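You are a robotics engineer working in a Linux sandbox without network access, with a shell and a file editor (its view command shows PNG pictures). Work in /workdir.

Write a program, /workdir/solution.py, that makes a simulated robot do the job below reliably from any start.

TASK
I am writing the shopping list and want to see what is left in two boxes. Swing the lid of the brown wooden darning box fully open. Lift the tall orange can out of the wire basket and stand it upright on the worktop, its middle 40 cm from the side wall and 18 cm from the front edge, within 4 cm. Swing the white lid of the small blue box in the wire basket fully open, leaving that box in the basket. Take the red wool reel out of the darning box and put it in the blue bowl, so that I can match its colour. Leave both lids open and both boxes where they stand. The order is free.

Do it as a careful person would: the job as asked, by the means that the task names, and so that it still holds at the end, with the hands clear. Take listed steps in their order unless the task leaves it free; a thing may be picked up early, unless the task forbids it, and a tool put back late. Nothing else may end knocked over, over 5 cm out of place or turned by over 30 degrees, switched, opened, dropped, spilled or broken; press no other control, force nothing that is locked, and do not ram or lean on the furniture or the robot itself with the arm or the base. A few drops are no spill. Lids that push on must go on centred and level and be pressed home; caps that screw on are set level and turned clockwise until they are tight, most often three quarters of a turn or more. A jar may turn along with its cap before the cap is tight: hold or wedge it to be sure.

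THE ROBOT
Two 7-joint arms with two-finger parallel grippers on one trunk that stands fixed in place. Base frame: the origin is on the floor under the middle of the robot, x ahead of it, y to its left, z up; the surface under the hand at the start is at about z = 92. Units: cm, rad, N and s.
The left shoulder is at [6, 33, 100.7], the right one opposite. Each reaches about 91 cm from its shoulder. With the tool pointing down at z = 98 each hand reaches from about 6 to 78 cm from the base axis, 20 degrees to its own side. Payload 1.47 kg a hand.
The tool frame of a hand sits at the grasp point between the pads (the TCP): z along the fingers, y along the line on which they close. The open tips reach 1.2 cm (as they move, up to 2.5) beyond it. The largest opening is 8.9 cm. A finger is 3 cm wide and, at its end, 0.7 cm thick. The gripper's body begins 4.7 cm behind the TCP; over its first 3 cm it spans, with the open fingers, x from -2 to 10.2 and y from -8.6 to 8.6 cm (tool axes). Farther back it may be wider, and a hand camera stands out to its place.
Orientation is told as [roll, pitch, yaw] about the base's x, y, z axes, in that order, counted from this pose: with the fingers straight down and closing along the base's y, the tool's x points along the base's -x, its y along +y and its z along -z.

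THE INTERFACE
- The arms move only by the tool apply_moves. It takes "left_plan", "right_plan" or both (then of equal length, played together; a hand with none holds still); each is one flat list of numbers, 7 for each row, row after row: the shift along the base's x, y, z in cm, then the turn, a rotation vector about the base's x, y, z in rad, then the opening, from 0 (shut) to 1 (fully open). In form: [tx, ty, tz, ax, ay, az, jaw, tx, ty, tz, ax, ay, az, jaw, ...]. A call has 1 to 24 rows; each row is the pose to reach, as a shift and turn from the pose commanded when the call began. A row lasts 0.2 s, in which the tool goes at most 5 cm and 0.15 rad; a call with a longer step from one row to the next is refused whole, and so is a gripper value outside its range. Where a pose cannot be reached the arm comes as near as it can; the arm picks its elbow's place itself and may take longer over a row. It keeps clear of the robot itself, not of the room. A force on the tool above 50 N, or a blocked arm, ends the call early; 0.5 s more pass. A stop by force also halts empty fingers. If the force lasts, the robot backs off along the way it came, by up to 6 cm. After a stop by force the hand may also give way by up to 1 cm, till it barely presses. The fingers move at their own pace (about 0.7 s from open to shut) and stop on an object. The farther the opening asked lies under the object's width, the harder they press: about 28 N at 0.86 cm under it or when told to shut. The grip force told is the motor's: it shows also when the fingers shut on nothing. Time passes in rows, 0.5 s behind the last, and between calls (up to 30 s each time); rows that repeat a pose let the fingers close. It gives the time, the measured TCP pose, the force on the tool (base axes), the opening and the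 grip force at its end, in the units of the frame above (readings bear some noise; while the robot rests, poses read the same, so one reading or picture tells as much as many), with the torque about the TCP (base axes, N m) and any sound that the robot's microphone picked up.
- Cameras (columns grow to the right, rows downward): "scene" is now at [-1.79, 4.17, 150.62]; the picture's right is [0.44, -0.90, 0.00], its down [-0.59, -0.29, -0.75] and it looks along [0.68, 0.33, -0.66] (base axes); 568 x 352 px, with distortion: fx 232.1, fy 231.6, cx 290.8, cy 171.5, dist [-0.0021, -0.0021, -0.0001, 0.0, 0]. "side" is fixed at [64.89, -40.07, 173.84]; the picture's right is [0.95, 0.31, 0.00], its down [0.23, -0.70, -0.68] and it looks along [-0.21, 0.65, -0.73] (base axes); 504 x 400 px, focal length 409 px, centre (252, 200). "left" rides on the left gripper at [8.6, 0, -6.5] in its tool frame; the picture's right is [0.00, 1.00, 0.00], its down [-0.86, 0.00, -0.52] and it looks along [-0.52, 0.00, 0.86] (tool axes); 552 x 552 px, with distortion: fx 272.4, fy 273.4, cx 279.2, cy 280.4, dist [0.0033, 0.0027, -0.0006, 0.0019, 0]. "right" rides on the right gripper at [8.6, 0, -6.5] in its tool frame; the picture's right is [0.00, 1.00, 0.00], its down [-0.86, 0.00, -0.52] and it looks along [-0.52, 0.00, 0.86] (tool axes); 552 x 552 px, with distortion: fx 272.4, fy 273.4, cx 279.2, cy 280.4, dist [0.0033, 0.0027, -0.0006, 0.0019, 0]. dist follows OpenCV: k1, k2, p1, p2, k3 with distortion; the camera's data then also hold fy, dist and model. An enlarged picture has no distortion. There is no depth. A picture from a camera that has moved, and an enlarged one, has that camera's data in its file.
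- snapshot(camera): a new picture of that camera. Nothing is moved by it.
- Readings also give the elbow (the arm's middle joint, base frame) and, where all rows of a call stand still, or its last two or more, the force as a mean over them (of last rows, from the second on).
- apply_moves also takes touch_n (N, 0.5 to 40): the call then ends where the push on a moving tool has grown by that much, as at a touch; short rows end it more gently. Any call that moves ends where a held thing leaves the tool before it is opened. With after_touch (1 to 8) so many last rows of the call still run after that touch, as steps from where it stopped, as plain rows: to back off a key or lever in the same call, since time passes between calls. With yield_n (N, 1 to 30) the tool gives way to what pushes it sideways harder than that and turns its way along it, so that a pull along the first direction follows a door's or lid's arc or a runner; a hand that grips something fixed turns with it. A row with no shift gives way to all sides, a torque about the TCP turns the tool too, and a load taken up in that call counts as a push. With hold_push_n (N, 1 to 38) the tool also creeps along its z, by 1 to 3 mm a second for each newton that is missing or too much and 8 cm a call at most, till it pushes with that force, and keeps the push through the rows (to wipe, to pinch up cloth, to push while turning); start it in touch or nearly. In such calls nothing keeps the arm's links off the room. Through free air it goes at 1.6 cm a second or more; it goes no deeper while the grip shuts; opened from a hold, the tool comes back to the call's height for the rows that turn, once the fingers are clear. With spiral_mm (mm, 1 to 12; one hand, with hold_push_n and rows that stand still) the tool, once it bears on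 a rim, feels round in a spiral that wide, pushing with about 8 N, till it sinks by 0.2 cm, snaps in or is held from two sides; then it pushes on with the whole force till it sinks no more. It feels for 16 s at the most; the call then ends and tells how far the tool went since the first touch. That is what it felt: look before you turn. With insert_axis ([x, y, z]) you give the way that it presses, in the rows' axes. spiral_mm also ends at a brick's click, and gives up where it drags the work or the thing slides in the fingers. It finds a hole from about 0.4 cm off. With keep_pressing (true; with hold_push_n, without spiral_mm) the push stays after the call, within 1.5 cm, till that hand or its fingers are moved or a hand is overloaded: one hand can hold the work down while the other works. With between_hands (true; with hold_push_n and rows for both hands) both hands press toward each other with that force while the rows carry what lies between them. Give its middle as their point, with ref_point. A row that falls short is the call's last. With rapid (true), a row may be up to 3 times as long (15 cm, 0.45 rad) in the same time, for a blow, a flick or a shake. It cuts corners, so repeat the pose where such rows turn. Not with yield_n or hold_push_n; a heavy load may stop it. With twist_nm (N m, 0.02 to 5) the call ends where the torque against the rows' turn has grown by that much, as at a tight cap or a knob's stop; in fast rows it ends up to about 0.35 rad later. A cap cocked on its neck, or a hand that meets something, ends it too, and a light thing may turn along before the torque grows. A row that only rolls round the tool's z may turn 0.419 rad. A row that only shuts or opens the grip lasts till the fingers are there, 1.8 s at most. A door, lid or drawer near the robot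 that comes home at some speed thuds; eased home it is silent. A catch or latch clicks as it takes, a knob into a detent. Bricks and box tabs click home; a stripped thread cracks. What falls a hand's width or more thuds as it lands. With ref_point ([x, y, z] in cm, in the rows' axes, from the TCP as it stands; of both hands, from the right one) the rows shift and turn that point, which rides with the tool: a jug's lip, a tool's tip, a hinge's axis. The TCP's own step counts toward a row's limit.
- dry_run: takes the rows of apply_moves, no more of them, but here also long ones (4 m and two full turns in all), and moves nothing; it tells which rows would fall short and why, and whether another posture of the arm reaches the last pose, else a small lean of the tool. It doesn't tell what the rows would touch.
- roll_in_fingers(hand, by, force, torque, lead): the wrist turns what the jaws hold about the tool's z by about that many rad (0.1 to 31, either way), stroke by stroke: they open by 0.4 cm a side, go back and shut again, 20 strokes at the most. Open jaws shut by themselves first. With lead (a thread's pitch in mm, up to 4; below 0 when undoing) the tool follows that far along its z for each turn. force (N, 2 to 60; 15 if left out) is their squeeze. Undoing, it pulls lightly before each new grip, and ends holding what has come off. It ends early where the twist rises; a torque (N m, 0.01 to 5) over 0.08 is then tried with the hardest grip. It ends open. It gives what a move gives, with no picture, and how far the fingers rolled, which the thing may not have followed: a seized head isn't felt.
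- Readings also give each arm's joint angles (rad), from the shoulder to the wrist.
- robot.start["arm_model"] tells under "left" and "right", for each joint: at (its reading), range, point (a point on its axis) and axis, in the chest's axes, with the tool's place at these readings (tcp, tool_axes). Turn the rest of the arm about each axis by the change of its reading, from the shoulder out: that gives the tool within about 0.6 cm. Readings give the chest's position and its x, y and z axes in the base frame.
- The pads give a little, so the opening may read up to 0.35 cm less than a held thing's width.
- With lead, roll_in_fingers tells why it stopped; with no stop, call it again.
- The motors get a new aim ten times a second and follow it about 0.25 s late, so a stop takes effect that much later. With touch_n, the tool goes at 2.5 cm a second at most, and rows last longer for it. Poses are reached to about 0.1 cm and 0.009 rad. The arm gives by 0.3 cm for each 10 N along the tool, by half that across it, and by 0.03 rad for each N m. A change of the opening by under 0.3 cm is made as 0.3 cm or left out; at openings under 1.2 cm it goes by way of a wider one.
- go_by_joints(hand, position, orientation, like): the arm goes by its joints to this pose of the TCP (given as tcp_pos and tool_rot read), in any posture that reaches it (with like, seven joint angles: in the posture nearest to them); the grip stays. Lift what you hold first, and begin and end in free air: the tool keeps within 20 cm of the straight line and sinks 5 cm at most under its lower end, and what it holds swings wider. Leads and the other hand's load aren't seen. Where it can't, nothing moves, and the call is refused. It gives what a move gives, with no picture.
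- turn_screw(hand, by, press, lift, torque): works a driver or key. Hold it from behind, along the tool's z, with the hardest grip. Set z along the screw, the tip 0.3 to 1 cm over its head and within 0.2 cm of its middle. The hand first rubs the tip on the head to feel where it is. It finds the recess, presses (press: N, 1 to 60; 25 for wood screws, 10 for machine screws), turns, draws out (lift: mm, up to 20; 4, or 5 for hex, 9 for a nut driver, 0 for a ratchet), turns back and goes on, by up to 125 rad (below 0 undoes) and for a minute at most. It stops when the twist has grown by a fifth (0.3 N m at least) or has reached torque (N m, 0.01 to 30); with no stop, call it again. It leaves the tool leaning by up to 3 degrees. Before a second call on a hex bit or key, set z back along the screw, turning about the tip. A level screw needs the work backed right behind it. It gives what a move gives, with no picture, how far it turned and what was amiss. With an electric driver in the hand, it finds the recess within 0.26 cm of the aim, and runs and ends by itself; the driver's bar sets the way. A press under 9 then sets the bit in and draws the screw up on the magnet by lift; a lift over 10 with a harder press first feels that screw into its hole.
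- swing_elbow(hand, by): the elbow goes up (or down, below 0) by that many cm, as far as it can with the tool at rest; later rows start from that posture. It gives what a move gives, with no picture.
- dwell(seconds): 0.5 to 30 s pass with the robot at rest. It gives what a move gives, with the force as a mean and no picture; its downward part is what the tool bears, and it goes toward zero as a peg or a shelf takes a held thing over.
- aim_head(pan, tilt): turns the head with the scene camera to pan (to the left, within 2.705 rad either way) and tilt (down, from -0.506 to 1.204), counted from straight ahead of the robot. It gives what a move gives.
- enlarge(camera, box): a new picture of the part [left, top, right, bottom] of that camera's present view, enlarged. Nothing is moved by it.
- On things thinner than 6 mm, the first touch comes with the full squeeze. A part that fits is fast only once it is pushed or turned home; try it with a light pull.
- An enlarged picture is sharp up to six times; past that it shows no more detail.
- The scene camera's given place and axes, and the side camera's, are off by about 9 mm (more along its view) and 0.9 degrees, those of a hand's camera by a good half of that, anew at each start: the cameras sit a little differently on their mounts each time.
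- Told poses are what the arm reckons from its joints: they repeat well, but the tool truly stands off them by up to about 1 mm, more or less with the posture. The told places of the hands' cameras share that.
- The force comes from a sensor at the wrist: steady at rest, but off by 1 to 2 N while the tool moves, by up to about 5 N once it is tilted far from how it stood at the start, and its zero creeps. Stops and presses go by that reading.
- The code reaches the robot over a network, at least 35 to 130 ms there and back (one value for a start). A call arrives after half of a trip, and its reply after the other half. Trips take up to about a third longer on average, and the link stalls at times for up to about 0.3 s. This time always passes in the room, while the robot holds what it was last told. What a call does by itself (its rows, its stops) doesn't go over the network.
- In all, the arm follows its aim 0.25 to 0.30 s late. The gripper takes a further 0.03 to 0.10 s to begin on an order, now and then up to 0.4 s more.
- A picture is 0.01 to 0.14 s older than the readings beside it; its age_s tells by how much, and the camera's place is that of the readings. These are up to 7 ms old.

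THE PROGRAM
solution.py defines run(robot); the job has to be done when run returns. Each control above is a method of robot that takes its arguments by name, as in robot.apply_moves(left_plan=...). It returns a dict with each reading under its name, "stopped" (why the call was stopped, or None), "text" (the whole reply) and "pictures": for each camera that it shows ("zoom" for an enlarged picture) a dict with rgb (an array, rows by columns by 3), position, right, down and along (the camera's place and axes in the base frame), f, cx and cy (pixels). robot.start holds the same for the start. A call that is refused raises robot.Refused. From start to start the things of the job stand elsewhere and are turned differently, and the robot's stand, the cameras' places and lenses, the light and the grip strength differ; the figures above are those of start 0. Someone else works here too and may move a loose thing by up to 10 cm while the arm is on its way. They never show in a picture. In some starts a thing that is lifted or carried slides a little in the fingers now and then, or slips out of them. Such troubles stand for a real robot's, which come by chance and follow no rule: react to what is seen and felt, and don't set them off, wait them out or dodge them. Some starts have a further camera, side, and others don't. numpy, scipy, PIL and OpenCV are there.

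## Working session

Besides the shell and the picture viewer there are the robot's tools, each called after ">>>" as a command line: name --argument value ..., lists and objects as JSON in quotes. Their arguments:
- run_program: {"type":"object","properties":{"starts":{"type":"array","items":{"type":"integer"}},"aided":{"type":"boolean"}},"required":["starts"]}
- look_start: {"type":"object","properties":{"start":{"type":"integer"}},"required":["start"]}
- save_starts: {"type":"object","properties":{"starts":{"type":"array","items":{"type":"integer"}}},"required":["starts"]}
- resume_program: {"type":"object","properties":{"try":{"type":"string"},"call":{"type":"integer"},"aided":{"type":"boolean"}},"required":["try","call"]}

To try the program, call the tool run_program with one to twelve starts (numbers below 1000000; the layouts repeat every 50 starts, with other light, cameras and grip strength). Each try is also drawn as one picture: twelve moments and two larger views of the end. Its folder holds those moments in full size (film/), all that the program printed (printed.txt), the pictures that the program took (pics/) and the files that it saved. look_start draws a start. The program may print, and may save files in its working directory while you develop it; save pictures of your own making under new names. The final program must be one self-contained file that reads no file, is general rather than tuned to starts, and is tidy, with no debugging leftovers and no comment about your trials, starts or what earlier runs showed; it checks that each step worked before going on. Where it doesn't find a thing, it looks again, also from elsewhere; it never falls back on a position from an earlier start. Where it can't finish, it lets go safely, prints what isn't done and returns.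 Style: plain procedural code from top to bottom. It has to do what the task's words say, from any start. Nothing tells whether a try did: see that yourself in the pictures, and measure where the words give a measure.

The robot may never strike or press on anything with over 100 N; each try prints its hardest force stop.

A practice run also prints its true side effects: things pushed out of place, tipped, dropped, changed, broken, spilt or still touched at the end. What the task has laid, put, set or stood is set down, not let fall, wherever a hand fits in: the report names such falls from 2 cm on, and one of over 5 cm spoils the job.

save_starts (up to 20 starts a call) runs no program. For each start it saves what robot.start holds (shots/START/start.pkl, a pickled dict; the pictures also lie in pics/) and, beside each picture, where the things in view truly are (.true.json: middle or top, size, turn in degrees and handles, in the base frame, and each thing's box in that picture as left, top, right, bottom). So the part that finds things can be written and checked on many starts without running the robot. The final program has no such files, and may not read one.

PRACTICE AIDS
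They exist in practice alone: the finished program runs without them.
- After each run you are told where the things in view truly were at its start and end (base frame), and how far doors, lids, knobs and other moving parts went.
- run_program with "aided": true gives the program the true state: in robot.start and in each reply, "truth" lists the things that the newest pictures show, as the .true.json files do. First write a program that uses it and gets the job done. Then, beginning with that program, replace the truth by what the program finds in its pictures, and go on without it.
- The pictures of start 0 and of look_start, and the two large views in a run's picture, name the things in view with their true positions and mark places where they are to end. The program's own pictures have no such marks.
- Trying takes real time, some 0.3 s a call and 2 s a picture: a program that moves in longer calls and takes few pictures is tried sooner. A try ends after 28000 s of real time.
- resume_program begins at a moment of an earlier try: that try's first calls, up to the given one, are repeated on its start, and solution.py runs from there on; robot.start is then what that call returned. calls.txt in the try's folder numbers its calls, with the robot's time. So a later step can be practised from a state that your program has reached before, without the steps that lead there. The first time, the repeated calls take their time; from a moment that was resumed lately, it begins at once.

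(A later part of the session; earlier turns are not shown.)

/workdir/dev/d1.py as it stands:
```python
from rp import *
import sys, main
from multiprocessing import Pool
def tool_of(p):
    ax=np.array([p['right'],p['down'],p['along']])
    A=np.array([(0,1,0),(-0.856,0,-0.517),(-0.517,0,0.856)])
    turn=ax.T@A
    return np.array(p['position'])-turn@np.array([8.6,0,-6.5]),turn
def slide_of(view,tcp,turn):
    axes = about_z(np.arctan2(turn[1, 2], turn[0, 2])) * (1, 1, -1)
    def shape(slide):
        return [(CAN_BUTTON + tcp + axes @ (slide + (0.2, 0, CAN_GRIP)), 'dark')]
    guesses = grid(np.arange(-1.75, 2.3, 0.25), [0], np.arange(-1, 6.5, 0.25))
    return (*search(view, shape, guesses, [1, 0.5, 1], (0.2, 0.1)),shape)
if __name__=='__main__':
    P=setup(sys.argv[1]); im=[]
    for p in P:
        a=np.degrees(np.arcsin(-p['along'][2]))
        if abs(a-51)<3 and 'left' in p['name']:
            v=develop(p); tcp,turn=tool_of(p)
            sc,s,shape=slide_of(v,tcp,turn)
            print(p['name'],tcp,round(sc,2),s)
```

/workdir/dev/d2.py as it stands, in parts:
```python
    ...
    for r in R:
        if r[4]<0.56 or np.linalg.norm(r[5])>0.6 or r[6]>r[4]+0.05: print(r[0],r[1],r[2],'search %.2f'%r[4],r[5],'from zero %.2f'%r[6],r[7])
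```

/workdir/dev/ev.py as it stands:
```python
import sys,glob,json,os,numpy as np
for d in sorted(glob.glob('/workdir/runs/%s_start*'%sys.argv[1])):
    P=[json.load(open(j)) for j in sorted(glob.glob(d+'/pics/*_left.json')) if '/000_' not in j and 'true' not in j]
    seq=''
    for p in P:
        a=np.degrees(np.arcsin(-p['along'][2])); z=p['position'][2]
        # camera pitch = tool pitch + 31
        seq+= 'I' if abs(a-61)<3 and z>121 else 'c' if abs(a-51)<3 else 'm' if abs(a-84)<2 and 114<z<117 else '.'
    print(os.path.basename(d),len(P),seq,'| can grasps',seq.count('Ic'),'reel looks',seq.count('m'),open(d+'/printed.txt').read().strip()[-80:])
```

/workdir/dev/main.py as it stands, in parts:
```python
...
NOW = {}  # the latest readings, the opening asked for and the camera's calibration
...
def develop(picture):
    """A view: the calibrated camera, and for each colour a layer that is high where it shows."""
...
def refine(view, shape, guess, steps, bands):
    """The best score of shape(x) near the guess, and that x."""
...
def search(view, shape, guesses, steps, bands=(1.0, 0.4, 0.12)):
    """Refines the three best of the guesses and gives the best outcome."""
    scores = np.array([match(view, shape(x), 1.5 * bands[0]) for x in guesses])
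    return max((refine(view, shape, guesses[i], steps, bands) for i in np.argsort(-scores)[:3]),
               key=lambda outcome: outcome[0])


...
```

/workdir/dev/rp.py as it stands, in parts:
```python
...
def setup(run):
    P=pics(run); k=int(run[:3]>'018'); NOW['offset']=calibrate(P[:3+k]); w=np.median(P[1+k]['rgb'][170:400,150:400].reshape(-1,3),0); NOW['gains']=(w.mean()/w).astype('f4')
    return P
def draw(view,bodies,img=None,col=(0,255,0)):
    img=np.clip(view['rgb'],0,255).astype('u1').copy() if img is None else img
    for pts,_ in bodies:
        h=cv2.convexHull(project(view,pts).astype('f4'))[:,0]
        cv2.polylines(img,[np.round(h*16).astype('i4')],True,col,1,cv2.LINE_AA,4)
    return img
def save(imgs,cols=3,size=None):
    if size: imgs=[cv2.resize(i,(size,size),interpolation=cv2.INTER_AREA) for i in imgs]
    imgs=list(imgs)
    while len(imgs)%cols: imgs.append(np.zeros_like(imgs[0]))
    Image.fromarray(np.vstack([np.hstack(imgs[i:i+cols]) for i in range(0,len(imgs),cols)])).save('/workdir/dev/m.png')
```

>>> run_program --starts '[170,171,172,173,174,175,176,177,178,179,184,193]'

```text
start 170: the program ran to its end; ended at 166 s after 137 calls; force stops 0; side effects: none; picture: runs/030_start170/film.png
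truly, at the start (base frame, cm): darning box lid middle [35.9, 3.0, 99.4], turned to -0.0 degrees (shut 0.0, open 105.0); deodorant can middle [63.9, 47.1, 102.5], turned -40.0 degrees; corner worktop top [45.0, 15.0, 92.0], turned -90.0 degrees; cotton bud box lid middle [56.4, 53.9, 99.9], turned to 24.3 degrees (shut 0.0, open 110.0); wool bowl top [50.3, 23.0, 92.5], turned -90.0 degrees; deodorant can button middle [63.9, 47.1, 113.4], slid to -0.0 (shut 0.0, open 0.3); darning box middle [36.3, 3.0, 95.5], turned -90.0 degrees; cotton bud box middle [55.7, 53.9, 94.8], turned -89.0 degrees; air freshener can button middle [68.8, 46.9, 103.4], slid to -0.0 (shut 0.0, open 0.3); wool bowl middle [50.3, 23.0, 94.0], turned -90.0 degrees; wire basket middle [60.8, 52.8, 94.3], turned -90.0 degrees; air freshener can middle [68.8, 46.9, 97.5], turned -40.0 degrees
truly, at the end (base frame, cm): darning box lid middle [46.2, 3.0, 106.7], turned to 105.0 degrees (shut 0.0, open 105.0); deodorant can middle [39.7, 24.7, 102.1], turned -28.0 degrees; corner worktop top [45.0, 15.0, 92.0], turned -90.0 degrees; cotton bud box lid middle [62.9, 54.0, 101.6], turned to 110.0 degrees (shut 0.0, open 110.0); darning wool reel middle [50.4, 23.1, 93.3], turned -103.0 degrees; wool bowl top [50.3, 23.0, 92.5], turned -90.0 degrees; deodorant can button middle [39.7, 24.7, 113.0], slid to -0.0 (shut 0.0, open 0.3); darning box middle [36.4, 3.0, 95.5], turned -90.0 degrees; darning wool reel middle [33.3, 5.6, 93.3], turned 58.0 degrees; darning wool reel middle [33.2, 0.2, 93.3], turned -19.0 degrees; darning wool reel middle [39.6, 5.6, 93.3], turned -122.0 degrees; darning wool reel middle [39.6, 0.4, 93.3], turned -14.0 degrees; darning wool reel middle [33.1, 11.4, 93.3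], turned -123.0 degrees; darning wool reel middle [39.6, 11.3, 93.3], turned -41.0 degrees; darning wool reel middle [39.5, -5.5, 93.3], turned -140.0 degrees; wool bowl middle [50.3, 23.0, 94.0], turned -90.0 degrees
truly, parts that move: darning box lid turns from 0 (shut) to 105 (open) degrees: -0 at the start, -0 to 105 on the way, 105 at the end; cotton bud box lid turns from 0 (shut) to 110 (open) degrees: 24.3 at the start, 24.3 to 110 on the way, 110 at the end; deodorant can button slides from 0 (shut) to 3 (open) mm: -0 at the start, -0 to -0 on the way, -0 at the end; air freshener can button slides from 0 (shut) to 3 (open) mm: -0 at the start, -0 to -0 on the way, -0 at the end; hand soap bottle pump slides from 0 (shut) to 13 (open) mm: -0 at the start, -0 to -0 on the way, -0 at the end
Done.

start 171: the program ran to its end; ended at 168 s after 139 calls; force stops 0; side effects: none; picture: runs/030_start171/film.png
truly, at the start (base frame, cm): darning box lid middle [46.2, 8.0, 99.4], turned to -0.0 degrees (shut 0.0, open 105.0); deodorant can middle [74.2, 52.1, 102.5], turned -40.0 degrees; corner worktop top [55.0, 20.0, 92.0], turned -90.0 degrees; cotton bud box lid middle [66.7, 58.9, 99.9], turned to 24.3 degrees (shut 0.0, open 110.0); wool bowl top [60.6, 28.0, 92.5], turned -90.0 degrees; darning box middle [46.6, 8.0, 95.5], turned -90.0 degrees; deodorant can button middle [74.2, 52.1, 113.4], slid to -0.0 (shut 0.0, open 0.3)
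truly, at the end (base frame, cm): darning box lid middle [56.6, 8.0, 106.7], turned to 105.0 degrees (shut 0.0, open 105.0); deodorant can middle [49.6, 29.8, 102.1], turned -18.0 degrees; corner worktop top [55.0, 20.0, 92.0], turned -90.0 degrees; cotton bud box lid middle [73.3, 59.0, 101.6], turned to 110.0 degrees (shut 0.0, open 110.0); darning wool reel middle [60.5, 27.9, 93.3], turned -105.0 degrees; wool bowl top [60.6, 28.0, 92.5], turned -90.0 degrees; deodorant can button middle [49.6, 29.8, 113.0], slid to -0.0 (shut 0.0, open 0.3); darning box middle [46.8, 8.0, 95.5], turned -90.0 degrees; darning wool reel middle [43.7, 10.6, 93.3], turned 58.0 degrees; darning wool reel middle [43.6, 5.1, 93.3], turned -19.0 degrees; darning wool reel middle [49.9, 10.6, 93.3], turned -122.0 degrees; darning wool reel middle [50.0, 5.4, 93.3], turned -14.0 degrees; darning wool reel middle [43.5, 16.4, 93.3], turned -123.0 degrees; darning wool reel middle [50.0, 16.3, 93.3], turned -41.0 degrees; darning wool reel middle [49.9, -0.5, 93.3], turned -140.0 degrees; wool bowl middle [60.6, 28.0, 94.0], turned -90.0 degrees
truly, parts that move: darning box lid turns from 0 (shut) to 105 (open) degrees: -0 at the start, -0 to 105 on the way, 105 at the end; cotton bud box lid turns from 0 (shut) to 110 (open) degrees: 24.3 at the start, 24.3 to 110 on the way, 110 at the end; deodorant can button slides from 0 (shut) to 3 (open) mm: -0 at the start, -0 to -0 on the way, -0 at the end; hand soap bottle pump slides from 0 (shut) to 13 (open) mm: -0 at the start, -0 to -0 on the way, -0 at the end; air freshener can button slides from 0 (shut) to 3 (open) mm: -0 at the start, -0 to -0 on the way, -0 at the end
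Done.

start 172: the program ran to its end; ended at 175 s after 141 calls; force stops 0; side effects: none; picture: runs/030_start172/film.png
truly, at the start (base frame, cm): darning box lid middle [45.5, 8.0, 99.4], turned to -0.0 degrees (shut 0.0, open 105.0); deodorant can middle [73.5, 52.1, 102.5], turned -40.0 degrees; corner worktop top [50.0, 20.0, 92.0], turned -90.0 degrees; cotton bud box lid middle [66.0, 58.9, 99.9], turned to 24.3 degrees (shut 0.0, open 110.0); wool bowl top [59.9, 28.0, 92.5], turned -90.0 degrees; darning box middle [45.9, 8.0, 95.5], turned -90.0 degrees
truly, at the end (base frame, cm): darning box lid middle [55.8, 7.9, 106.7], turned to 105.0 degrees (shut 0.0, open 105.0); deodorant can middle [44.8, 30.1, 102.1], turned -23.0 degrees; corner worktop top [50.0, 20.0, 92.0], turned -90.0 degrees; cotton bud box lid middle [72.6, 59.0, 101.6], turned to 109.9 degrees (shut 0.0, open 110.0); darning wool reel middle [60.1, 28.2, 93.3], turned -105.0 degrees; wool bowl top [59.9, 28.0, 92.5], turned -90.0 degrees; deodorant can button middle [44.8, 30.1, 113.0], slid to -0.0 (shut 0.0, open 0.3); darning box middle [46.1, 8.0, 95.5], turned -90.0 degrees; darning wool reel middle [42.9, 10.6, 93.3], turned 58.0 degrees; darning wool reel middle [42.9, 5.1, 93.3], turned -19.0 degrees; darning wool reel middle [49.2, 10.5, 93.3], turned -122.0 degrees; darning wool reel middle [49.3, 5.3, 93.3], turned -14.0 degrees; darning wool reel middle [42.8, 16.3, 93.3], turned -123.0 degrees; darning wool reel middle [49.3, 16.3, 93.3], turned -41.0 degrees; darning wool reel middle [49.2, -0.5, 93.3], turned -140.0 degrees; wool bowl middle [59.9, 28.0, 94.0], turned -90.0 degrees
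truly, parts that move: darning box lid turns from 0 (shut) to 105 (open) degrees: -0 at the start, -0 to 105 on the way, 105 at the end; cotton bud box lid turns from 0 (shut) to 110 (open) degrees: 24.3 at the start, 24.3 to 110 on the way, 109.9 at the end; deodorant can button slides from 0 (shut) to 3 (open) mm: -0 at the start, -0 to -0 on the way, -0 at the end; air freshener can button slides from 0 (shut) to 3 (open) mm: -0 at the start, -0 to -0 on the way, -0 at the end; hand soap bottle pump slides from 0 (shut) to 13 (open) mm: -0 at the start, -0 to -0 on the way, -0 at the end
Done.

start 173: the program ran to its end; ended at 167 s after 139 calls; force stops 0; side effects: none; picture: runs/030_start173/film.png
truly, at the start (base frame, cm): darning box lid middle [46.0, 8.0, 99.4], turned to -0.0 degrees (shut 0.0, open 105.0); deodorant can middle [74.0, 52.1, 102.5], turned -40.0 degrees; corner worktop top [55.0, 20.0, 92.0], turned -90.0 degrees; cotton bud box lid middle [66.5, 58.9, 99.9], turned to 24.3 degrees (shut 0.0, open 110.0); wool bowl top [60.4, 28.0, 92.5], turned -90.0 degrees; darning box middle [46.4, 8.0, 95.5], turned -90.0 degrees
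truly, at the end (base frame, cm): darning box lid middle [56.4, 7.9, 106.7], turned to 105.0 degrees (shut 0.0, open 105.0); deodorant can middle [50.3, 29.5, 102.1], turned -28.0 degrees; corner worktop top [55.0, 20.0, 92.0], turned -90.0 degrees; cotton bud box lid middle [73.0, 59.0, 101.6], turned to 110.0 degrees (shut 0.0, open 110.0); darning wool reel middle [60.3, 28.2, 93.3], turned -99.0 degrees; wool bowl top [60.4, 28.0, 92.5], turned -90.0 degrees; deodorant can button middle [50.3, 29.5, 113.0], slid to -0.0 (shut 0.0, open 0.3); darning box middle [46.6, 8.0, 95.5], turned -90.0 degrees; darning wool reel middle [43.5, 10.6, 93.3], turned 58.0 degrees; darning wool reel middle [43.4, 5.2, 93.3], turned -19.0 degrees; darning wool reel middle [49.8, 10.6, 93.3], turned -122.0 degrees; darning wool reel middle [49.8, 5.4, 93.3], turned -14.0 degrees; darning wool reel middle [43.3, 16.4, 93.3], turned -123.0 degrees; darning wool reel middle [49.9, 16.3, 93.3], turned -41.0 degrees; darning wool reel middle [49.7, -0.5, 93.3], turned -140.0 degrees; wool bowl middle [60.4, 28.0, 94.0], turned -90.0 degrees
truly, parts that move: darning box lid turns from 0 (shut) to 105 (open) degrees: -0 at the start, -0 to 105 on the way, 105 at the end; cotton bud box lid turns from 0 (shut) to 110 (open) degrees: 24.3 at the start, 24.2 to 110 on the way, 110 at the end; deodorant can button slides from 0 (shut) to 3 (open) mm: -0 at the start, -0 to -0 on the way, -0 at the end; hand soap bottle pump slides from 0 (shut) to 13 (open) mm: -0 at the start, -0 to -0 on the way, -0 at the end; air freshener can button slides from 0 (shut) to 3 (open) mm: -0 at the start, -0 to -0 on the way, -0 at the end
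Done.

start 174: the program ran to its end; ended at 196 s after 151 calls; force stops 0; side effects: none; picture: runs/030_start174/film.png
truly, at the start (base frame, cm): darning box lid middle [56.6, 1.1, 99.4], turned to -0.0 degrees (shut 0.0, open 105.0); deodorant can middle [84.6, 45.2, 102.5], turned -40.0 degrees; corner worktop top [55.0, 20.0, 92.0], turned -90.0 degrees; cotton bud box lid middle [77.1, 52.0, 99.9], turned to 24.3 degrees (shut 0.0, open 110.0); wool bowl top [71.0, 21.1, 92.5], turned -90.0 degrees; darning box middle [57.0, 1.1, 95.5], turned -90.0 degrees
truly, at the end (base frame, cm): darning box lid middle [66.9, 1.0, 106.7], turned to 105.0 degrees (shut 0.0, open 105.0); deodorant can middle [49.6, 29.8, 102.1], turned -28.0 degrees; corner worktop top [55.0, 20.0, 92.0], turned -90.0 degrees; cotton bud box lid middle [83.6, 52.1, 101.6], turned to 110.0 degrees (shut 0.0, open 110.0); darning wool reel middle [71.0, 21.3, 93.3], turned -103.0 degrees; wool bowl top [71.0, 21.1, 92.5], turned -90.0 degrees; deodorant can button middle [49.6, 29.8, 113.0], slid to -0.0 (shut 0.0, open 0.3); darning box middle [57.2, 1.1, 95.5], turned -90.0 degrees; darning wool reel middle [54.1, 3.7, 93.3], turned 58.0 degrees; darning wool reel middle [54.0, -1.7, 93.3], turned -19.0 degrees; darning wool reel middle [60.3, 3.6, 93.3], turned -122.0 degrees; darning wool reel middle [60.4, -1.6, 93.3], turned -14.0 degrees; darning wool reel middle [53.9, 9.5, 93.3], turned -123.0 degrees; darning wool reel middle [60.4, 9.4, 93.3], turned -41.0 degrees; darning wool reel middle [60.3, -7.4, 93.3], turned -140.0 degrees; hand soap bottle pump middle [90.2, 2.3, 108.4], slid to -0.0 (shut 0.0, open 1.3)
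truly, parts that move: darning box lid turns from 0 (shut) to 105 (open) degrees: -0 at the start, -0 to 105 on the way, 105 at the end; cotton bud box lid turns from 0 (shut) to 110 (open) degrees: 24.3 at the start, 24.3 to 110 on the way, 110 at the end; deodorant can button slides from 0 (shut) to 3 (open) mm: -0 at the start, -0 to -0 on the way, -0 at the end; hand soap bottle pump slides from 0 (shut) to 13 (open) mm: -0 at the start, -0 to -0 on the way, -0 at the end; tap lever turns from 0 (shut) to 28 (open) degrees: -0 at the start, -0 to -0 on the way, -0 at the end; air freshener can button slides from 0 (shut) to 3 (open) mm: -0 at the start, -0 to -0 on the way, -0 at the end
Done.

start 175: the program ran to its end; ended at 168 s after 141 calls; force stops 0; side effects: none; picture: runs/030_start175/film.png
truly, at the start (base frame, cm): darning box lid middle [42.7, 3.0, 99.4], turned to -0.0 degrees (shut 0.0, open 105.0); deodorant can middle [70.7, 47.1, 102.5], turned -40.0 degrees; corner worktop top [45.0, 15.0, 92.0], turned -90.0 degrees; cotton bud box lid middle [63.2, 53.9, 99.9], turned to 24.3 degrees (shut 0.0, open 110.0); wool bowl top [57.1, 23.0, 92.5], turned -90.0 degrees; darning box middle [43.1, 3.0, 95.5], turned -90.0 degrees
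truly, at the end (base frame, cm): darning box lid middle [53.1, 3.0, 106.7], turned to 105.0 degrees (shut 0.0, open 105.0); deodorant can middle [40.1, 24.6, 102.1], turned -28.0 degrees; corner worktop top [45.0, 15.0, 92.0], turned -90.0 degrees; cotton bud box lid middle [69.8, 54.1, 101.6], turned to 110.0 degrees (shut 0.0, open 110.0); darning wool reel middle [57.1, 22.9, 93.3], turned -104.0 degrees; wool bowl top [57.1, 23.0, 92.5], turned -90.0 degrees; deodorant can button middle [40.1, 24.6, 113.0], slid to -0.0 (shut 0.0, open 0.3); darning box middle [43.3, 3.0, 95.5], turned -90.0 degrees; darning wool reel middle [40.2, 5.5, 93.3], turned 58.0 degrees; darning wool reel middle [40.1, 0.1, 93.3], turned -19.0 degrees; darning wool reel middle [46.5, 5.5, 93.3], turned -122.0 degrees; darning wool reel middle [46.5, 0.4, 93.3], turned -14.0 degrees; darning wool reel middle [40.0, 11.3, 93.3], turned -123.0 degrees; darning wool reel middle [46.5, 11.3, 93.3], turned -41.0 degrees; darning wool reel middle [46.5, -5.5, 93.3], turned -140.0 degrees; wool bowl middle [57.1, 23.0, 94.0], turned -90.0 degrees
truly, parts that move: darning box lid turns from 0 (shut) to 105 (open) degrees: -0 at the start, -0 to 105 on the way, 105 at the end; cotton bud box lid turns from 0 (shut) to 110 (open) degrees: 24.3 at the start, 24.2 to 110 on the way, 110 at the end; deodorant can button slides from 0 (shut) to 3 (open) mm: -0 at the start, -0 to -0 on the way, -0 at the end; air freshener can button slides from 0 (shut) to 3 (open) mm: -0 at the start, -0 to -0 on the way, -0 at the end; hand soap bottle pump slides from 0 (shut) to 13 (open) mm: -0 at the start, -0 to -0 on the way, -0 at the end
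Done.

start 176: the program ran to its end; ended at 165 s after 141 calls; force stops 0; side effects: none; picture: runs/030_start176/film.png
truly, at the start (base frame, cm): darning box lid middle [37.7, 8.0, 99.4], turned to -0.0 degrees (shut 0.0, open 105.0); deodorant can middle [65.7, 52.1, 102.5], turned -40.0 degrees; corner worktop top [45.0, 20.0, 92.0], turned -90.0 degrees; cotton bud box lid middle [58.2, 58.9, 99.9], turned to 24.3 degrees (shut 0.0, open 110.0); wool bowl top [52.1, 28.0, 92.5], turned -90.0 degrees; darning box middle [38.1, 8.0, 95.5], turned -90.0 degrees; wool bowl middle [52.1, 28.0, 94.0], turned -90.0 degrees
truly, at the end (base frame, cm): darning box lid middle [48.2, 7.9, 106.7], turned to 105.0 degrees (shut 0.0, open 105.0); deodorant can middle [39.8, 29.5, 102.1], turned -19.0 degrees; corner worktop top [45.0, 20.0, 92.0], turned -90.0 degrees; cotton bud box lid middle [64.7, 59.0, 101.6], turned to 110.0 degrees (shut 0.0, open 110.0); darning wool reel middle [52.1, 28.1, 93.3], turned -104.0 degrees; wool bowl top [52.1, 28.0, 92.5], turned -90.0 degrees; deodorant can button middle [39.8, 29.5, 113.0], slid to -0.0 (shut 0.0, open 0.3); darning box middle [38.4, 8.0, 95.5], turned -91.0 degrees; darning wool reel middle [35.3, 10.6, 93.3], turned 57.0 degrees; darning wool reel middle [35.2, 5.2, 93.3], turned -20.0 degrees; darning wool reel middle [41.6, 10.5, 93.3], turned -122.0 degrees; darning wool reel middle [41.6, 5.3, 93.3], turned -14.0 degrees; darning wool reel middle [35.1, 16.4, 93.3], turned -124.0 degrees; darning wool reel middle [41.6, 16.3, 93.3], turned -41.0 degrees; darning wool reel middle [41.4, -0.5, 93.3], turned -141.0 degrees; wool bowl middle [52.1, 28.0, 94.0], turned -90.0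 degrees
truly, parts that move: darning box lid turns from 0 (shut) to 105 (open) degrees: -0 at the start, -0 to 105 on the way, 105 at the end; cotton bud box lid turns from 0 (shut) to 110 (open) degrees: 24.3 at the start, 24.2 to 110 on the way, 110 at the end; deodorant can button slides from 0 (shut) to 3 (open) mm: -0 at the start, -0 to -0 on the way, -0 at the end; air freshener can button slides from 0 (shut) to 3 (open) mm: -0 at the start, -0 to -0 on the way, -0 at the end; hand soap bottle pump slides from 0 (shut) to 13 (open) mm: -0 at the start, -0 to -0 on the way, -0 at the end
Done.

start 177: the program ran to its end; ended at 182 s after 141 calls; force stops 0; side effects: none; picture: runs/030_start177/film.png
truly, at the start (base frame, cm): darning box lid middle [51.6, 6.7, 99.4], turned to -0.0 degrees (shut 0.0, open 105.0); deodorant can middle [79.6, 50.8, 102.5], turned -40.0 degrees; corner worktop top [50.0, 25.0, 92.0], turned -90.0 degrees; cotton bud box lid middle [72.1, 57.6, 99.9], turned to 24.3 degrees (shut 0.0, open 110.0); wool bowl top [66.0, 26.7, 92.5], turned -90.0 degrees; darning box middle [52.0, 6.7, 95.5], turned -90.0 degrees
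truly, at the end (base frame, cm): darning box lid middle [61.9, 6.6, 106.7], turned to 105.0 degrees (shut 0.0, open 105.0); deodorant can middle [45.1, 34.5, 102.1], turned -28.0 degrees; corner worktop top [50.0, 25.0, 92.0], turned -90.0 degrees; cotton bud box lid middle [78.6, 57.7, 101.6], turned to 110.0 degrees (shut 0.0, open 110.0); darning wool reel middle [66.0, 26.7, 93.3], turned -103.0 degrees; wool bowl top [66.0, 26.7, 92.5], turned -90.0 degrees; deodorant can button middle [45.1, 34.5, 113.0], slid to -0.0 (shut 0.0, open 0.3); darning box middle [52.2, 6.7, 95.5], turned -90.0 degrees; darning wool reel middle [49.0, 9.3, 93.3], turned 58.0 degrees; darning wool reel middle [49.0, 3.9, 93.3], turned -19.0 degrees; darning wool reel middle [55.3, 9.2, 93.3], turned -122.0 degrees; darning wool reel middle [55.4, 4.1, 93.3], turned -14.0 degrees; darning wool reel middle [48.9, 15.1, 93.3], turned -123.0 degrees; darning wool reel middle [55.4, 15.0, 93.3], turned -41.0 degrees; darning wool reel middle [55.2, -1.8, 93.3], turned -140.0 degrees; hand soap bottle pump middle [85.2, 7.3, 108.4], slid to -0.0 (shut 0.0, open 1.3)
truly, parts that move: darning box lid turns from 0 (shut) to 105 (open) degrees: -0 at the start, -0 to 105 on the way, 105 at the end; cotton bud box lid turns from 0 (shut) to 110 (open) degrees: 24.3 at the start, 24.3 to 110 on the way, 110 at the end; deodorant can button slides from 0 (shut) to 3 (open) mm: -0 at the start, -0 to -0 on the way, -0 at the end; hand soap bottle pump slides from 0 (shut) to 13 (open) mm: -0 at the start, -0 to -0 on the way, -0 at the end; tap lever turns from 0 (shut) to 28 (open) degrees: -0 at the start, -0 to -0 on the way, -0 at the end; air freshener can button slides from 0 (shut) to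 3 (open) mm: -0 at the start, -0 to -0 on the way, -0 at the end
Done.

start 178: the program ran to its end; ended at 296 s after 235 calls; force stops 0; side effects: none; picture: runs/030_start178/film.png
truly, at the start (base frame, cm): darning box lid middle [56.6, 3.3, 99.4], turned to -0.0 degrees (shut 0.0, open 105.0); deodorant can middle [84.6, 47.4, 102.5], turned -40.0 degrees; corner worktop top [55.0, 20.0, 92.0], turned -90.0 degrees; cotton bud box lid middle [77.1, 54.2, 99.9], turned to 24.3 degrees (shut 0.0, open 110.0); wool bowl top [71.0, 23.3, 92.5], turned -90.0 degrees; darning box middle [57.0, 3.3, 95.5], turned -90.0 degrees
truly, at the end (base frame, cm): darning box lid middle [67.1, 3.2, 106.7], turned to 105.0 degrees (shut 0.0, open 105.0); deodorant can middle [49.9, 29.5, 102.1], turned -28.0 degrees; corner worktop top [55.0, 20.0, 92.0], turned -90.0 degrees; cotton bud box lid middle [83.6, 54.3, 101.6], turned to 110.0 degrees (shut 0.0, open 110.0); darning wool reel middle [71.0, 23.3, 93.3], turned -104.0 degrees; wool bowl top [71.0, 23.3, 92.5], turned -90.0 degrees; deodorant can button middle [49.9, 29.5, 113.0], slid to -0.0 (shut 0.0, open 0.3); darning box middle [57.3, 3.3, 95.5], turned -91.0 degrees; darning wool reel middle [54.2, 5.9, 93.3], turned 57.0 degrees; darning wool reel middle [54.1, 0.5, 93.3], turned -20.0 degrees; darning wool reel middle [60.5, 5.8, 93.3], turned -122.0 degrees; darning wool reel middle [60.5, 0.6, 93.3], turned -14.0 degrees; darning wool reel middle [54.1, 11.7, 93.3], turned -124.0 degrees; darning wool reel middle [60.4, -5.2, 93.3], turned -141.0 degrees; darning wool reel middle [60.6, 11.6, 93.3], turned -41.0 degrees; hand soap bottle pump middle [90.2, 2.3, 108.4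], slid to -0.0 (shut 0.0, open 1.3)
truly, parts that move: darning box lid turns from 0 (shut) to 105 (open) degrees: -0 at the start, -0 to 105 on the way, 105 at the end; cotton bud box lid turns from 0 (shut) to 110 (open) degrees: 24.3 at the start, 24.3 to 110 on the way, 110 at the end; deodorant can button slides from 0 (shut) to 3 (open) mm: -0 at the start, -0 to -0 on the way, -0 at the end; hand soap bottle pump slides from 0 (shut) to 13 (open) mm: -0 at the start, -0 to -0 on the way, -0 at the end; tap lever turns from 0 (shut) to 28 (open) degrees: -0 at the start, -0 to -0 on the way, -0 at the end; air freshener can button slides from 0 (shut) to 3 (open) mm: -0 at the start, -0 to -0 on the way, -0 at the end
Done.

start 179: the program ran to its end; ended at 176 s after 141 calls; force stops 0; side effects: none; picture: runs/030_start179/film.png
truly, at the start (base frame, cm): darning box lid middle [47.5, 13.0, 99.4], turned to -0.0 degrees (shut 0.0, open 105.0); deodorant can middle [75.5, 57.1, 102.5], turned -40.0 degrees; corner worktop top [50.0, 25.0, 92.0], turned -90.0 degrees; cotton bud box lid middle [68.0, 63.9, 99.9], turned to 24.3 degrees (shut 0.0, open 110.0); wool bowl top [61.9, 33.0, 92.5], turned -90.0 degrees; darning box middle [47.9, 13.0, 95.5], turned -90.0 degrees
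truly, at the end (base frame, cm): darning box lid middle [57.9, 13.0, 106.7], turned to 105.0 degrees (shut 0.0, open 105.0); deodorant can middle [44.8, 34.9, 102.1], turned -28.0 degrees; corner worktop top [50.0, 25.0, 92.0], turned -90.0 degrees; cotton bud box lid middle [74.5, 64.0, 101.6], turned to 110.0 degrees (shut 0.0, open 110.0); darning wool reel middle [61.9, 33.1, 93.3], turned -104.0 degrees; wool bowl top [61.9, 33.0, 92.5], turned -90.0 degrees; deodorant can button middle [44.8, 34.9, 113.0], slid to -0.0 (shut 0.0, open 0.3); darning box middle [48.1, 13.0, 95.5], turned -90.0 degrees; darning wool reel middle [44.9, 15.6, 93.3], turned 58.0 degrees; darning wool reel middle [44.9, 10.2, 93.3], turned -19.0 degrees; darning wool reel middle [51.2, 15.6, 93.3], turned -122.0 degrees; darning wool reel middle [51.3, 10.4, 93.3], turned -14.0 degrees; darning wool reel middle [44.8, 21.4, 93.3], turned -123.0 degrees; darning wool reel middle [51.3, 21.4, 93.3], turned -41.0 degrees; darning wool reel middle [51.2, 4.5, 93.3], turned -140.0 degrees; wool bowl middle [61.9, 33.0, 94.0], turned -90.0 degrees
truly, parts that move: darning box lid turns from 0 (shut) to 105 (open) degrees: -0 at the start, -0 to 105 on the way, 105 at the end; cotton bud box lid turns from 0 (shut) to 110 (open) degrees: 24.3 at the start, 24.3 to 110 on the way, 110 at the end; deodorant can button slides from 0 (shut) to 3 (open) mm: -0 at the start, -0 to -0 on the way, -0 at the end; hand soap bottle pump slides from 0 (shut) to 13 (open) mm: -0 at the start, -0 to -0 on the way, -0 at the end; air freshener can button slides from 0 (shut) to 3 (open) mm: -0 at the start, -0 to -0 on the way, -0 at the end
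Done.

start 184: the program ran to its end; ended at 171 s after 144 calls; force stops 0; side effects: none; picture: runs/030_start184/film.png
truly, at the start (base frame, cm): darning box lid middle [56.6, 5.1, 99.4], turned to -0.0 degrees (shut 0.0, open 105.0); deodorant can middle [84.6, 49.2, 102.5], turned -40.0 degrees; corner worktop top [55.0, 20.0, 92.0], turned -90.0 degrees; cotton bud box lid middle [77.1, 56.0, 99.9], turned to 24.3 degrees (shut 0.0, open 110.0); wool bowl top [71.0, 25.1, 92.5], turned -90.0 degrees; darning box middle [57.0, 5.1, 95.5], turned -90.0 degrees
truly, at the end (base frame, cm): darning box lid middle [67.0, 5.0, 106.7], turned to 105.0 degrees (shut 0.0, open 105.0); deodorant can middle [49.7, 29.6, 102.1], turned -28.0 degrees; corner worktop top [55.0, 20.0, 92.0], turned -90.0 degrees; cotton bud box lid middle [83.6, 56.1, 101.6], turned to 110.0 degrees (shut 0.0, open 110.0); darning wool reel middle [70.9, 25.0, 93.3], turned -104.0 degrees; wool bowl top [71.0, 25.1, 92.5], turned -90.0 degrees; deodorant can button middle [49.7, 29.6, 113.0], slid to -0.0 (shut 0.0, open 0.3); darning box middle [57.2, 5.1, 95.5], turned -90.0 degrees; darning wool reel middle [54.1, 7.7, 93.3], turned 58.0 degrees; darning wool reel middle [54.0, 2.3, 93.3], turned -19.0 degrees; darning wool reel middle [60.4, 7.6, 93.3], turned -122.0 degrees; darning wool reel middle [60.4, 2.4, 93.3], turned -14.0 degrees; darning wool reel middle [53.9, 13.5, 93.3], turned -123.0 degrees; darning wool reel middle [60.4, 13.4, 93.3], turned -41.0 degrees; darning wool reel middle [60.3, -3.4, 93.3], turned -140.0 degrees; hand soap bottle pump middle [90.2, 2.3, 108.4], slid to -0.0 (shut 0.0, open 1.3)
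truly, parts that move: darning box lid turns from 0 (shut) to 105 (open) degrees: -0 at the start, -0 to 105 on the way, 105 at the end; cotton bud box lid turns from 0 (shut) to 110 (open) degrees: 24.3 at the start, 24.3 to 110 on the way, 110 at the end; deodorant can button slides from 0 (shut) to 3 (open) mm: -0 at the start, -0 to -0 on the way, -0 at the end; hand soap bottle pump slides from 0 (shut) to 13 (open) mm: -0 at the start, -0 to -0 on the way, -0 at the end; air freshener can button slides from 0 (shut) to 3 (open) mm: -0 at the start, -0 to -0 on the way, -0 at the end
Done.

start 193: the program ran to its end; ended at 172 s after 141 calls; force stops 0; side effects: none; picture: runs/030_start193/film.png
truly, at the start (base frame, cm): darning box lid middle [51.9, 13.0, 99.4], turned to -0.0 degrees (shut 0.0, open 105.0); deodorant can middle [79.9, 57.1, 102.5], turned -40.0 degrees; cotton bud box lid middle [72.4, 63.9, 99.9], turned to 24.3 degrees (shut 0.0, open 110.0); wool bowl top [66.3, 33.0, 92.5], turned -90.0 degrees; darning box middle [52.3, 13.0, 95.5], turned -90.0 degrees
truly, at the end (base frame, cm): darning box lid middle [62.3, 13.0, 106.7], turned to 105.0 degrees (shut 0.0, open 105.0); deodorant can middle [49.5, 34.7, 102.1], turned -28.0 degrees; corner worktop top [55.0, 25.0, 92.0], turned -90.0 degrees; cotton bud box lid middle [79.0, 64.0, 101.6], turned to 110.0 degrees (shut 0.0, open 110.0); darning wool reel middle [66.4, 33.5, 93.3], turned -104.0 degrees; wool bowl top [66.3, 33.0, 92.5], turned -90.0 degrees; deodorant can button middle [49.5, 34.7, 113.0], slid to -0.0 (shut 0.0, open 0.3); darning box middle [52.5, 13.0, 95.5], turned -90.0 degrees; darning wool reel middle [49.4, 15.6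, 93.3], turned 58.0 degrees; darning wool reel middle [49.3, 10.2, 93.3], turned -19.0 degrees; darning wool reel middle [55.7, 15.6, 93.3], turned -122.0 degrees; darning wool reel middle [55.7, 10.4, 93.3], turned -14.0 degrees; darning wool reel middle [49.2, 21.4, 93.3], turned -123.0 degrees; darning wool reel middle [55.7, 21.3, 93.3], turned -41.0 degrees; darning wool reel middle [55.6, 4.5, 93.3], turned -140.0 degrees; wool bowl middle [66.3, 33.0, 94.0], turned -90.0 degrees
truly, parts that move: darning box lid turns from 0 (shut) to 105 (open) degrees: -0 at the start, -0 to 105 on the way, 105 at the end; cotton bud box lid turns from 0 (shut) to 110 (open) degrees: 24.3 at the start, 24.3 to 110 on the way, 110 at the end; deodorant can button slides from 0 (shut) to 3 (open) mm: -0 at the start, -0 to -0 on the way, -0 at the end; hand soap bottle pump slides from 0 (shut) to 13 (open) mm: -0 at the start, -0 to -0 on the way, -0 at the end; air freshener can button slides from 0 (shut) to 3 (open) mm: -0 at the start, -0 to -0 on the way, -0 at the end
Done.
```

```bash
cd /workdir && for r in 028 029 030; do python dev/ev.py $r; done | cut -c1-150; cd dev; python d1.py 030_start178; sed -n 60,236p ../runs/030_start178/calls.txt | awk '{printf "%s:%s:%s ", $1,$2,substr($4,1,2)}'
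```

```text
028_start137 46 I........mm....IccccccccccccccccccccccccccI... | can grasps 1 reel looks 2 Done.
028_start148 44 I........mm....IccccccccccccccccccccccccI... | can grasps 1 reel looks 2 Done.
028_start149 44 I........mm....IccccccccccccccccccccccccI... | can grasps 1 reel looks 2 Done.
028_start150 46 I........mm....IccccccccccccccccccccccccccI... | can grasps 1 reel looks 2 Done.
028_start151 46 I........mmm....IcccccccccccccccccccccccccI... | can grasps 1 reel looks 3 Done.
028_start152 46 I........mm....IccIcccccccccccccccccccccccI... | can grasps 2 reel looks 2 Done.
028_start153 45 I........mmm....IccccccccccccccccccccccccI... | can grasps 1 reel looks 3 Done.
028_start154 44 I........mm....IccccccccccccccccccccccccI... | can grasps 1 reel looks 2 Done.
028_start155 48 I........mm....IcccccccccccccccccccccIccccccI... | can grasps 2 reel looks 2 Done.
028_start156 44 I........mm....IccccccccccccccccccccccccI... | can grasps 1 reel looks 2 Done.
028_start157 45 I........mm....IcccccccccccccccccccccccccI... | can grasps 1 reel looks 2 Done.
028_start187 46 I........mm....IccccccccccccccccccccccccccI... | can grasps 1 reel looks 2 Done.
029_start158 46 I........mm....IccIcccccccccccccccccccccccI... | can grasps 2 reel looks 2 Done.
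029_start159 46 I........mmm....IcccccccccccccccccccccccccI... | can grasps 1 reel looks 3 Done.
029_start160 46 I........mmm....IcccccccccccccccccccccccccI... | can grasps 1 reel looks 3 Done.
029_start161 49 I........mmm....IccccccccccccccccccccccccccccI... | can grasps 1 reel looks 3 Done.
029_start162 44 I........mm....IccccccccccccccccccccccccI... | can grasps 1 reel looks 2 Done.
029_start163 46 I........mm....IccccccccccccccccccccccccccI... | can grasps 1 reel looks 2 Done.
029_start164 45 I........mm....IcccccccccccccccccccccccccI... | can grasps 1 reel looks 2 Done.
029_start165 45 I........mm....IcccccccccccccccccccccccccI... | can grasps 1 reel looks 2 Done.
029_start166 46 I........mm....IccccccccccccccccccccccccccI... | can grasps 1 reel looks 2 Done.
029_start167 46 I........mm....IccccccccccccccccccccccccccI... | can grasps 1 reel looks 2 Done.
029_start168 46 I........mm....IccccccccccccccccccccccccccI... | can grasps 1 reel looks 2 Done.
029_start169 46 I........mm....IccccccccccccccccccccccccccI... | can grasps 1 reel looks 2 Done.
030_start170 43 I........mm....IcccccccccccccccccccccccI... | can grasps 1 reel looks 2 Done.
030_start171 44 I........mm....IccccccccccccccccccccccccI... | can grasps 1 reel looks 2 Done.
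030_start172 45 I........mm....IcccccccccccccccccccccccccI... | can grasps 1 reel looks 2 Done.
030_start173 44 I........mm....IccccccccccccccccccccccccI... | can grasps 1 reel looks 2 Done.
030_start174 46 I........mmm....IcccccccccccccccccccccccccI... | can grasps 1 reel looks 3 Done.
030_start175 45 I........mm....IcccccccccccccccccccccccccI... | can grasps 1 reel looks 2 Done.
030_start176 45 I........mm....IcccccccccccccccccccccccccI... | can grasps 1 reel looks 2 Done.
030_start177 45 I........mm....IcccccccccccccccccccccccccI... | can grasps 1 reel looks 2 Done.
030_start178 67 I........mm....IccccccccIccIccIccIccIccIccIccccccccccccccccccccI... | can grasps 8 reel looks 2 Done.
030_start179 45 I........mm....IcccccccccccccccccccccccccI... | can grasps 1 reel looks 2 Done.
030_start184 46 I........mm....IccccccccccccccccccccccccccI... | can grasps 1 reel looks 2 Done.
030_start193 45 I........mm....IcccccccccccccccccccccccccI... | can grasps 1 reel looks 2 Done.
082_left [ 79.62  41.95 106.65] 0.32 [1.31 0.03 2.65]
087_left [ 84.77  47.26 111.44] 0.72 [-0.18 -0.1   0.05]
089_left [ 84.67  45.44 111.65] 0.73 [-0.19 -0.12  0.04]
091_left [ 84.81  43.63 111.45] 0.8 [-0.21 -0.16  0.03]
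093_left [ 84.76  41.81 111.68] 0.77 [-0.22 -0.09  0.05]
096_left [ 84.87  39.97 111.53] 0.73 [-0.14 -0.15  0.08]
098_left [ 84.82  38.03 111.52] 0.75 [-0.21 -0.12  0.06]
100_left [ 84.91  38.22 107.22] 0.39 [0.96 0.1  0.71]
111_left [ 78.84  33.95 106.28] 0.35 [ 1.14  0.03 -0.59]
115_left [ 84.91  38.15 107.2 ] 0.38 [0.85 0.05 0.63]
126_left [ 78.97  34.06 106.23] 0.34 [ 1.07  0.06 -0.6 ]
131_left [ 84.94  38.25 107.27] 0.7 [-0.1  -0.08  0.02]
141_left [ 78.99  34.   106.36] 0.33 [ 1.13  0.06 -0.57]
146_left [ 85.11  38.11 107.2 ] 0.41 [1.14 0.13 0.78]
156_left [ 79.08  34.02 106.14] 0.33 [ 1.11  0.09 -0.64]
161_left [ 85.05  38.15 107.19] 0.68 [-0.12 -0.12  0.11]
171_left [ 79.04  34.03 106.34] 0.33 [ 1.11  0.07 -0.56]
175_left [ 85.08  38.12 107.19] 0.68 [-0.14 -0.11  0.06]
185_left [ 79.09  34.07 106.25] 0.34 [ 1.1   0.04 -0.6 ]
190_left [ 85.14  38.21 107.24] 0.39 [1.12 0.09 0.8 ]
200_left [ 79.07  33.99 106.35] 0.24 [ 1.07 -0.17  2.57]
204_left [ 85.1   38.19 107.2 ] 0.68 [-0.24 -0.05 -0.19]
206_left [ 82.49  38.22 107.3 ] 0.64 [-0.24 -0.02 -0.17]
208_left [ 79.94  38.25 107.23] 0.71 [-0.28 -0.05 -0.19]
210_left [ 77.48  38.11 107.33] 0.8 [-0.29 -0.02 -0.21]
212_left [ 75.01  37.97 107.27] 0.84 [-0.29 -0.01 -0.22]
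215_left [ 72.45  38.01 107.23] 0.75 [-0.22 -0.   -0.19]
217_left [ 69.95  38.   107.24] 0.78 [-0.24 -0.02 -0.18]
219_left [ 67.41  38.01 107.21] 0.81 [-0.28  0.03 -0.2 ]
221_left [ 64.92  37.81 107.27] 0.86 [-0.29 -0.07 -0.23]
223_left [ 62.31  37.84 107.4 ] 0.86 [-0.29  0.02 -0.25]
225_left [ 59.82  37.77 107.22] 0.8 [-0.24 -0.02 -0.24]
227_left [ 57.31  37.76 107.26] 0.66 [-0.28 -0.08 -0.32]
229_left [ 54.79  37.75 107.2 ] 0.69 [-0.32 -0.01 -0.17]
231_left [ 52.35  37.63 107.27] 0.77 [-0.25 -0.01 -0.19]
233_left [ 49.68  37.63 107.26] 0.79 [-0.25 -0.   -0.17]
236_left [ 49.72  35.47 107.25] 0.76 [-0.33 -0.   -0.18]
238_left [ 49.85  33.45 107.31] 0.74 [-0.25 -0.01 -0.18]
240_left [ 49.75  31.51 107.35] 0.73 [-0.25 -0.   -0.18]
242_left [ 49.94  29.34 107.22] 0.73 [-0.29 -0.05 -0.18]
60:91.3:ap 61:92.8:go 62:94.4:ap 63:94.5:sn 64:96.3:go 65:96.3:sn 66:98.1:ap 67:98.2:sn 68:100.1:ap 69:101.7:ap 70:103.1:ap 71:103.2:sn 72:104.4:ap 73:104.5:sn 74:105.7:ap 75:105.7:sn 76:106.9:ap 77:107.0:sn 78:108.2:ap 79:108.2:sn 80:109.4:ap 81:109.5:sn 82:110.8:ap 83:110.9:sn 84:113.2:ap 85:114.7:ap 86:116.1:ap 87:117.5:ap 88:119.5:ap 89:121.8:ap 90:121.9:sn 91:123.6:ap 92:123.7:sn 93:125.5:ap 94:127.2:ap 95:128.1:ap 96:128.2:sn 97:130.5:ap 98:131.9:ap 99:133.4:ap 100:135.0:ap 101:136.3:ap 102:137.8:ap 103:137.9:sn 104:139.6:ap 105:139.7:sn 106:141.5:ap 107:143.1:ap 108:144.2:ap 109:144.2:sn 110:146.5:ap 111:148.2:ap 112:149.6:ap 113:151.8:ap 114:153.9:ap 115:155.3:ap 116:155.4:sn 117:157.8:ap 118:157.9:sn 119:159.8:ap 120:161.7:ap 121:163.5:ap 122:163.6:sn 123:165.9:ap 124:167.3:ap 125:168.7:ap 126:170.2:ap 127:171.4:ap 128:173.7:ap 129:173.7:sn 130:175.5:ap 131:175.6:sn 132:177.4:ap 133:179.0:ap 134:180.1:ap 135:180.2:sn 136:182.4:ap 137:183.8:ap 138:185.3:ap 139:186.7:ap 140:188.1:ap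 141:189.5:ap 142:189.6:sn 143:192.0:ap 144:192.1:sn 145:194.0:ap 146:196.7:ap 147:197.7:ap 148:197.7:sn 149:199.9:ap 150:201.6:ap 151:203.0:ap 152:204.6:ap 153:206.1:ap 154:207.5:ap 155:207.6:sn 156:209.4:ap 157:209.4:sn 158:211.2:ap 159:213.1:ap 160:214.1:ap 161:214.1:sn 162:216.4:ap 163:217.9:ap 164:219.5:ap 165:220.9:ap 166:222.3:ap 167:223.7:ap 168:223.8:sn 169:225.4:ap 170:225.5:sn 171:227.3:ap 172:228.9:ap 173:230.0:ap 174:230.1:sn 175:231.4:ap 176:231.5:sn 177:232.6:ap 178:232.7:sn 179:233.9:ap 180:234.0:sn 181:235.1:ap 182:235.2:sn 183:236.4:ap 184:236.5:sn 185:237.6:ap 186:237.7:sn 187:238.9:ap 188:239.0:sn 189:240.2:ap 190:240.2:sn 191:241.4:ap 192:241.5:sn 193:242.7:ap 194:242.8:sn 195:243.9:ap 196:244.0:sn 197:245.2:ap 198:245.2:sn 199:246.5:ap 200:246.6:sn 201:247.8:ap 202:247.8:sn 203:249.0:ap 204:249.1:sn 205:250.2:ap 206:250.3:sn 207:251.5:ap 208:251.6:sn 209:252.8:ap 210:252.8:sn 211:255.2:ap 212:256.6:ap 213:258.0:ap 214:259.7:ap 215:260.9:ap 216:262.3:ap 217:262.4:sn 218:264.0:ap 219:267.4:go 220:268.7:ap 221:268.8:sn 222:272.8:go 223:274.5:ap 224:275.9:ap 225:277.1:ap 226:282.2:ap 227:284.1:ap 228:286.8:go 229:288.4:ap 230:288.5:sn 231:291.1:ap 232:293.2:go 233:294.4:ap 234:294.5:sn 235:296.4:ap 
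```

```bash
cd /workdir/dev && cat > d5.py <<'EOF'
from d1 import *
P=setup('030_start178'); im=[]
print(NOW['offset'])
for p in P:
    if p['name'][:3] in ('098','100','115','131','146','161','175','190'):
        v=develop(p); tcp,turn=tool_of(p)
        sc,s,shape=slide_of(v,tcp,turn)
        sc0,s0=search(v,shape,[np.zeros(3)],[1,0.5,1],(0.2,0.1))
        sc1,s1=refine(v,shape,np.array([-0.15,-0.1,0.05]),[1,0.5,1],(0.1,))
        print(p['name'],'wide %.2f'%sc,s,'from zero %.2f'%sc0,s0,'from true %.2f'%sc1,s1)
        v['rgb']=255*(v['rgb']/255).clip(0,1)**0.6
        i=draw(v,shape(s0)); i=draw(v,shape(np.zeros(3)),i,(255,0,0))
        i=np.ascontiguousarray(i[100:502,120:440]); cv2.putText(i,p['name'][:3]+' %.2f'%sc0,(4,16),0,0.5,(255,255,0)); im.append(i)
save(im,4)
EOF
python d5.py
```

```text
[ 0.29 -0.37 -0.1   0.   -0.   -0.01]
098_left wide 0.75 [-0.21 -0.12  0.06] from zero 0.75 [-0.22 -0.12  0.06] from true 0.75 [-0.22 -0.12  0.06]
100_left wide 0.39 [0.96 0.1  0.71] from zero 0.67 [-0.17 -0.14  0.06] from true 0.67 [-0.17 -0.14  0.06]
115_left wide 0.38 [0.85 0.05 0.63] from zero 0.67 [-0.19 -0.15  0.05] from true 0.67 [-0.19 -0.15  0.05]
131_left wide 0.70 [-0.1  -0.08  0.02] from zero 0.70 [-0.1  -0.08  0.02] from true 0.70 [-0.1  -0.08  0.02]
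146_left wide 0.41 [1.14 0.13 0.78] from zero 0.70 [-0.09 -0.16  0.02] from true 0.70 [-0.09 -0.16  0.03]
161_left wide 0.68 [-0.12 -0.12  0.11] from zero 0.68 [-0.12 -0.12  0.11] from true 0.68 [-0.12 -0.12  0.11]
175_left wide 0.68 [-0.14 -0.11  0.06] from zero 0.68 [-0.14 -0.12  0.06] from true 0.68 [-0.14 -0.12  0.05]
190_left wide 0.39 [1.12 0.09 0.8 ] from zero 0.69 [-0.08 -0.15  0.09] from true 0.69 [-0.08 -0.15  0.09]
```

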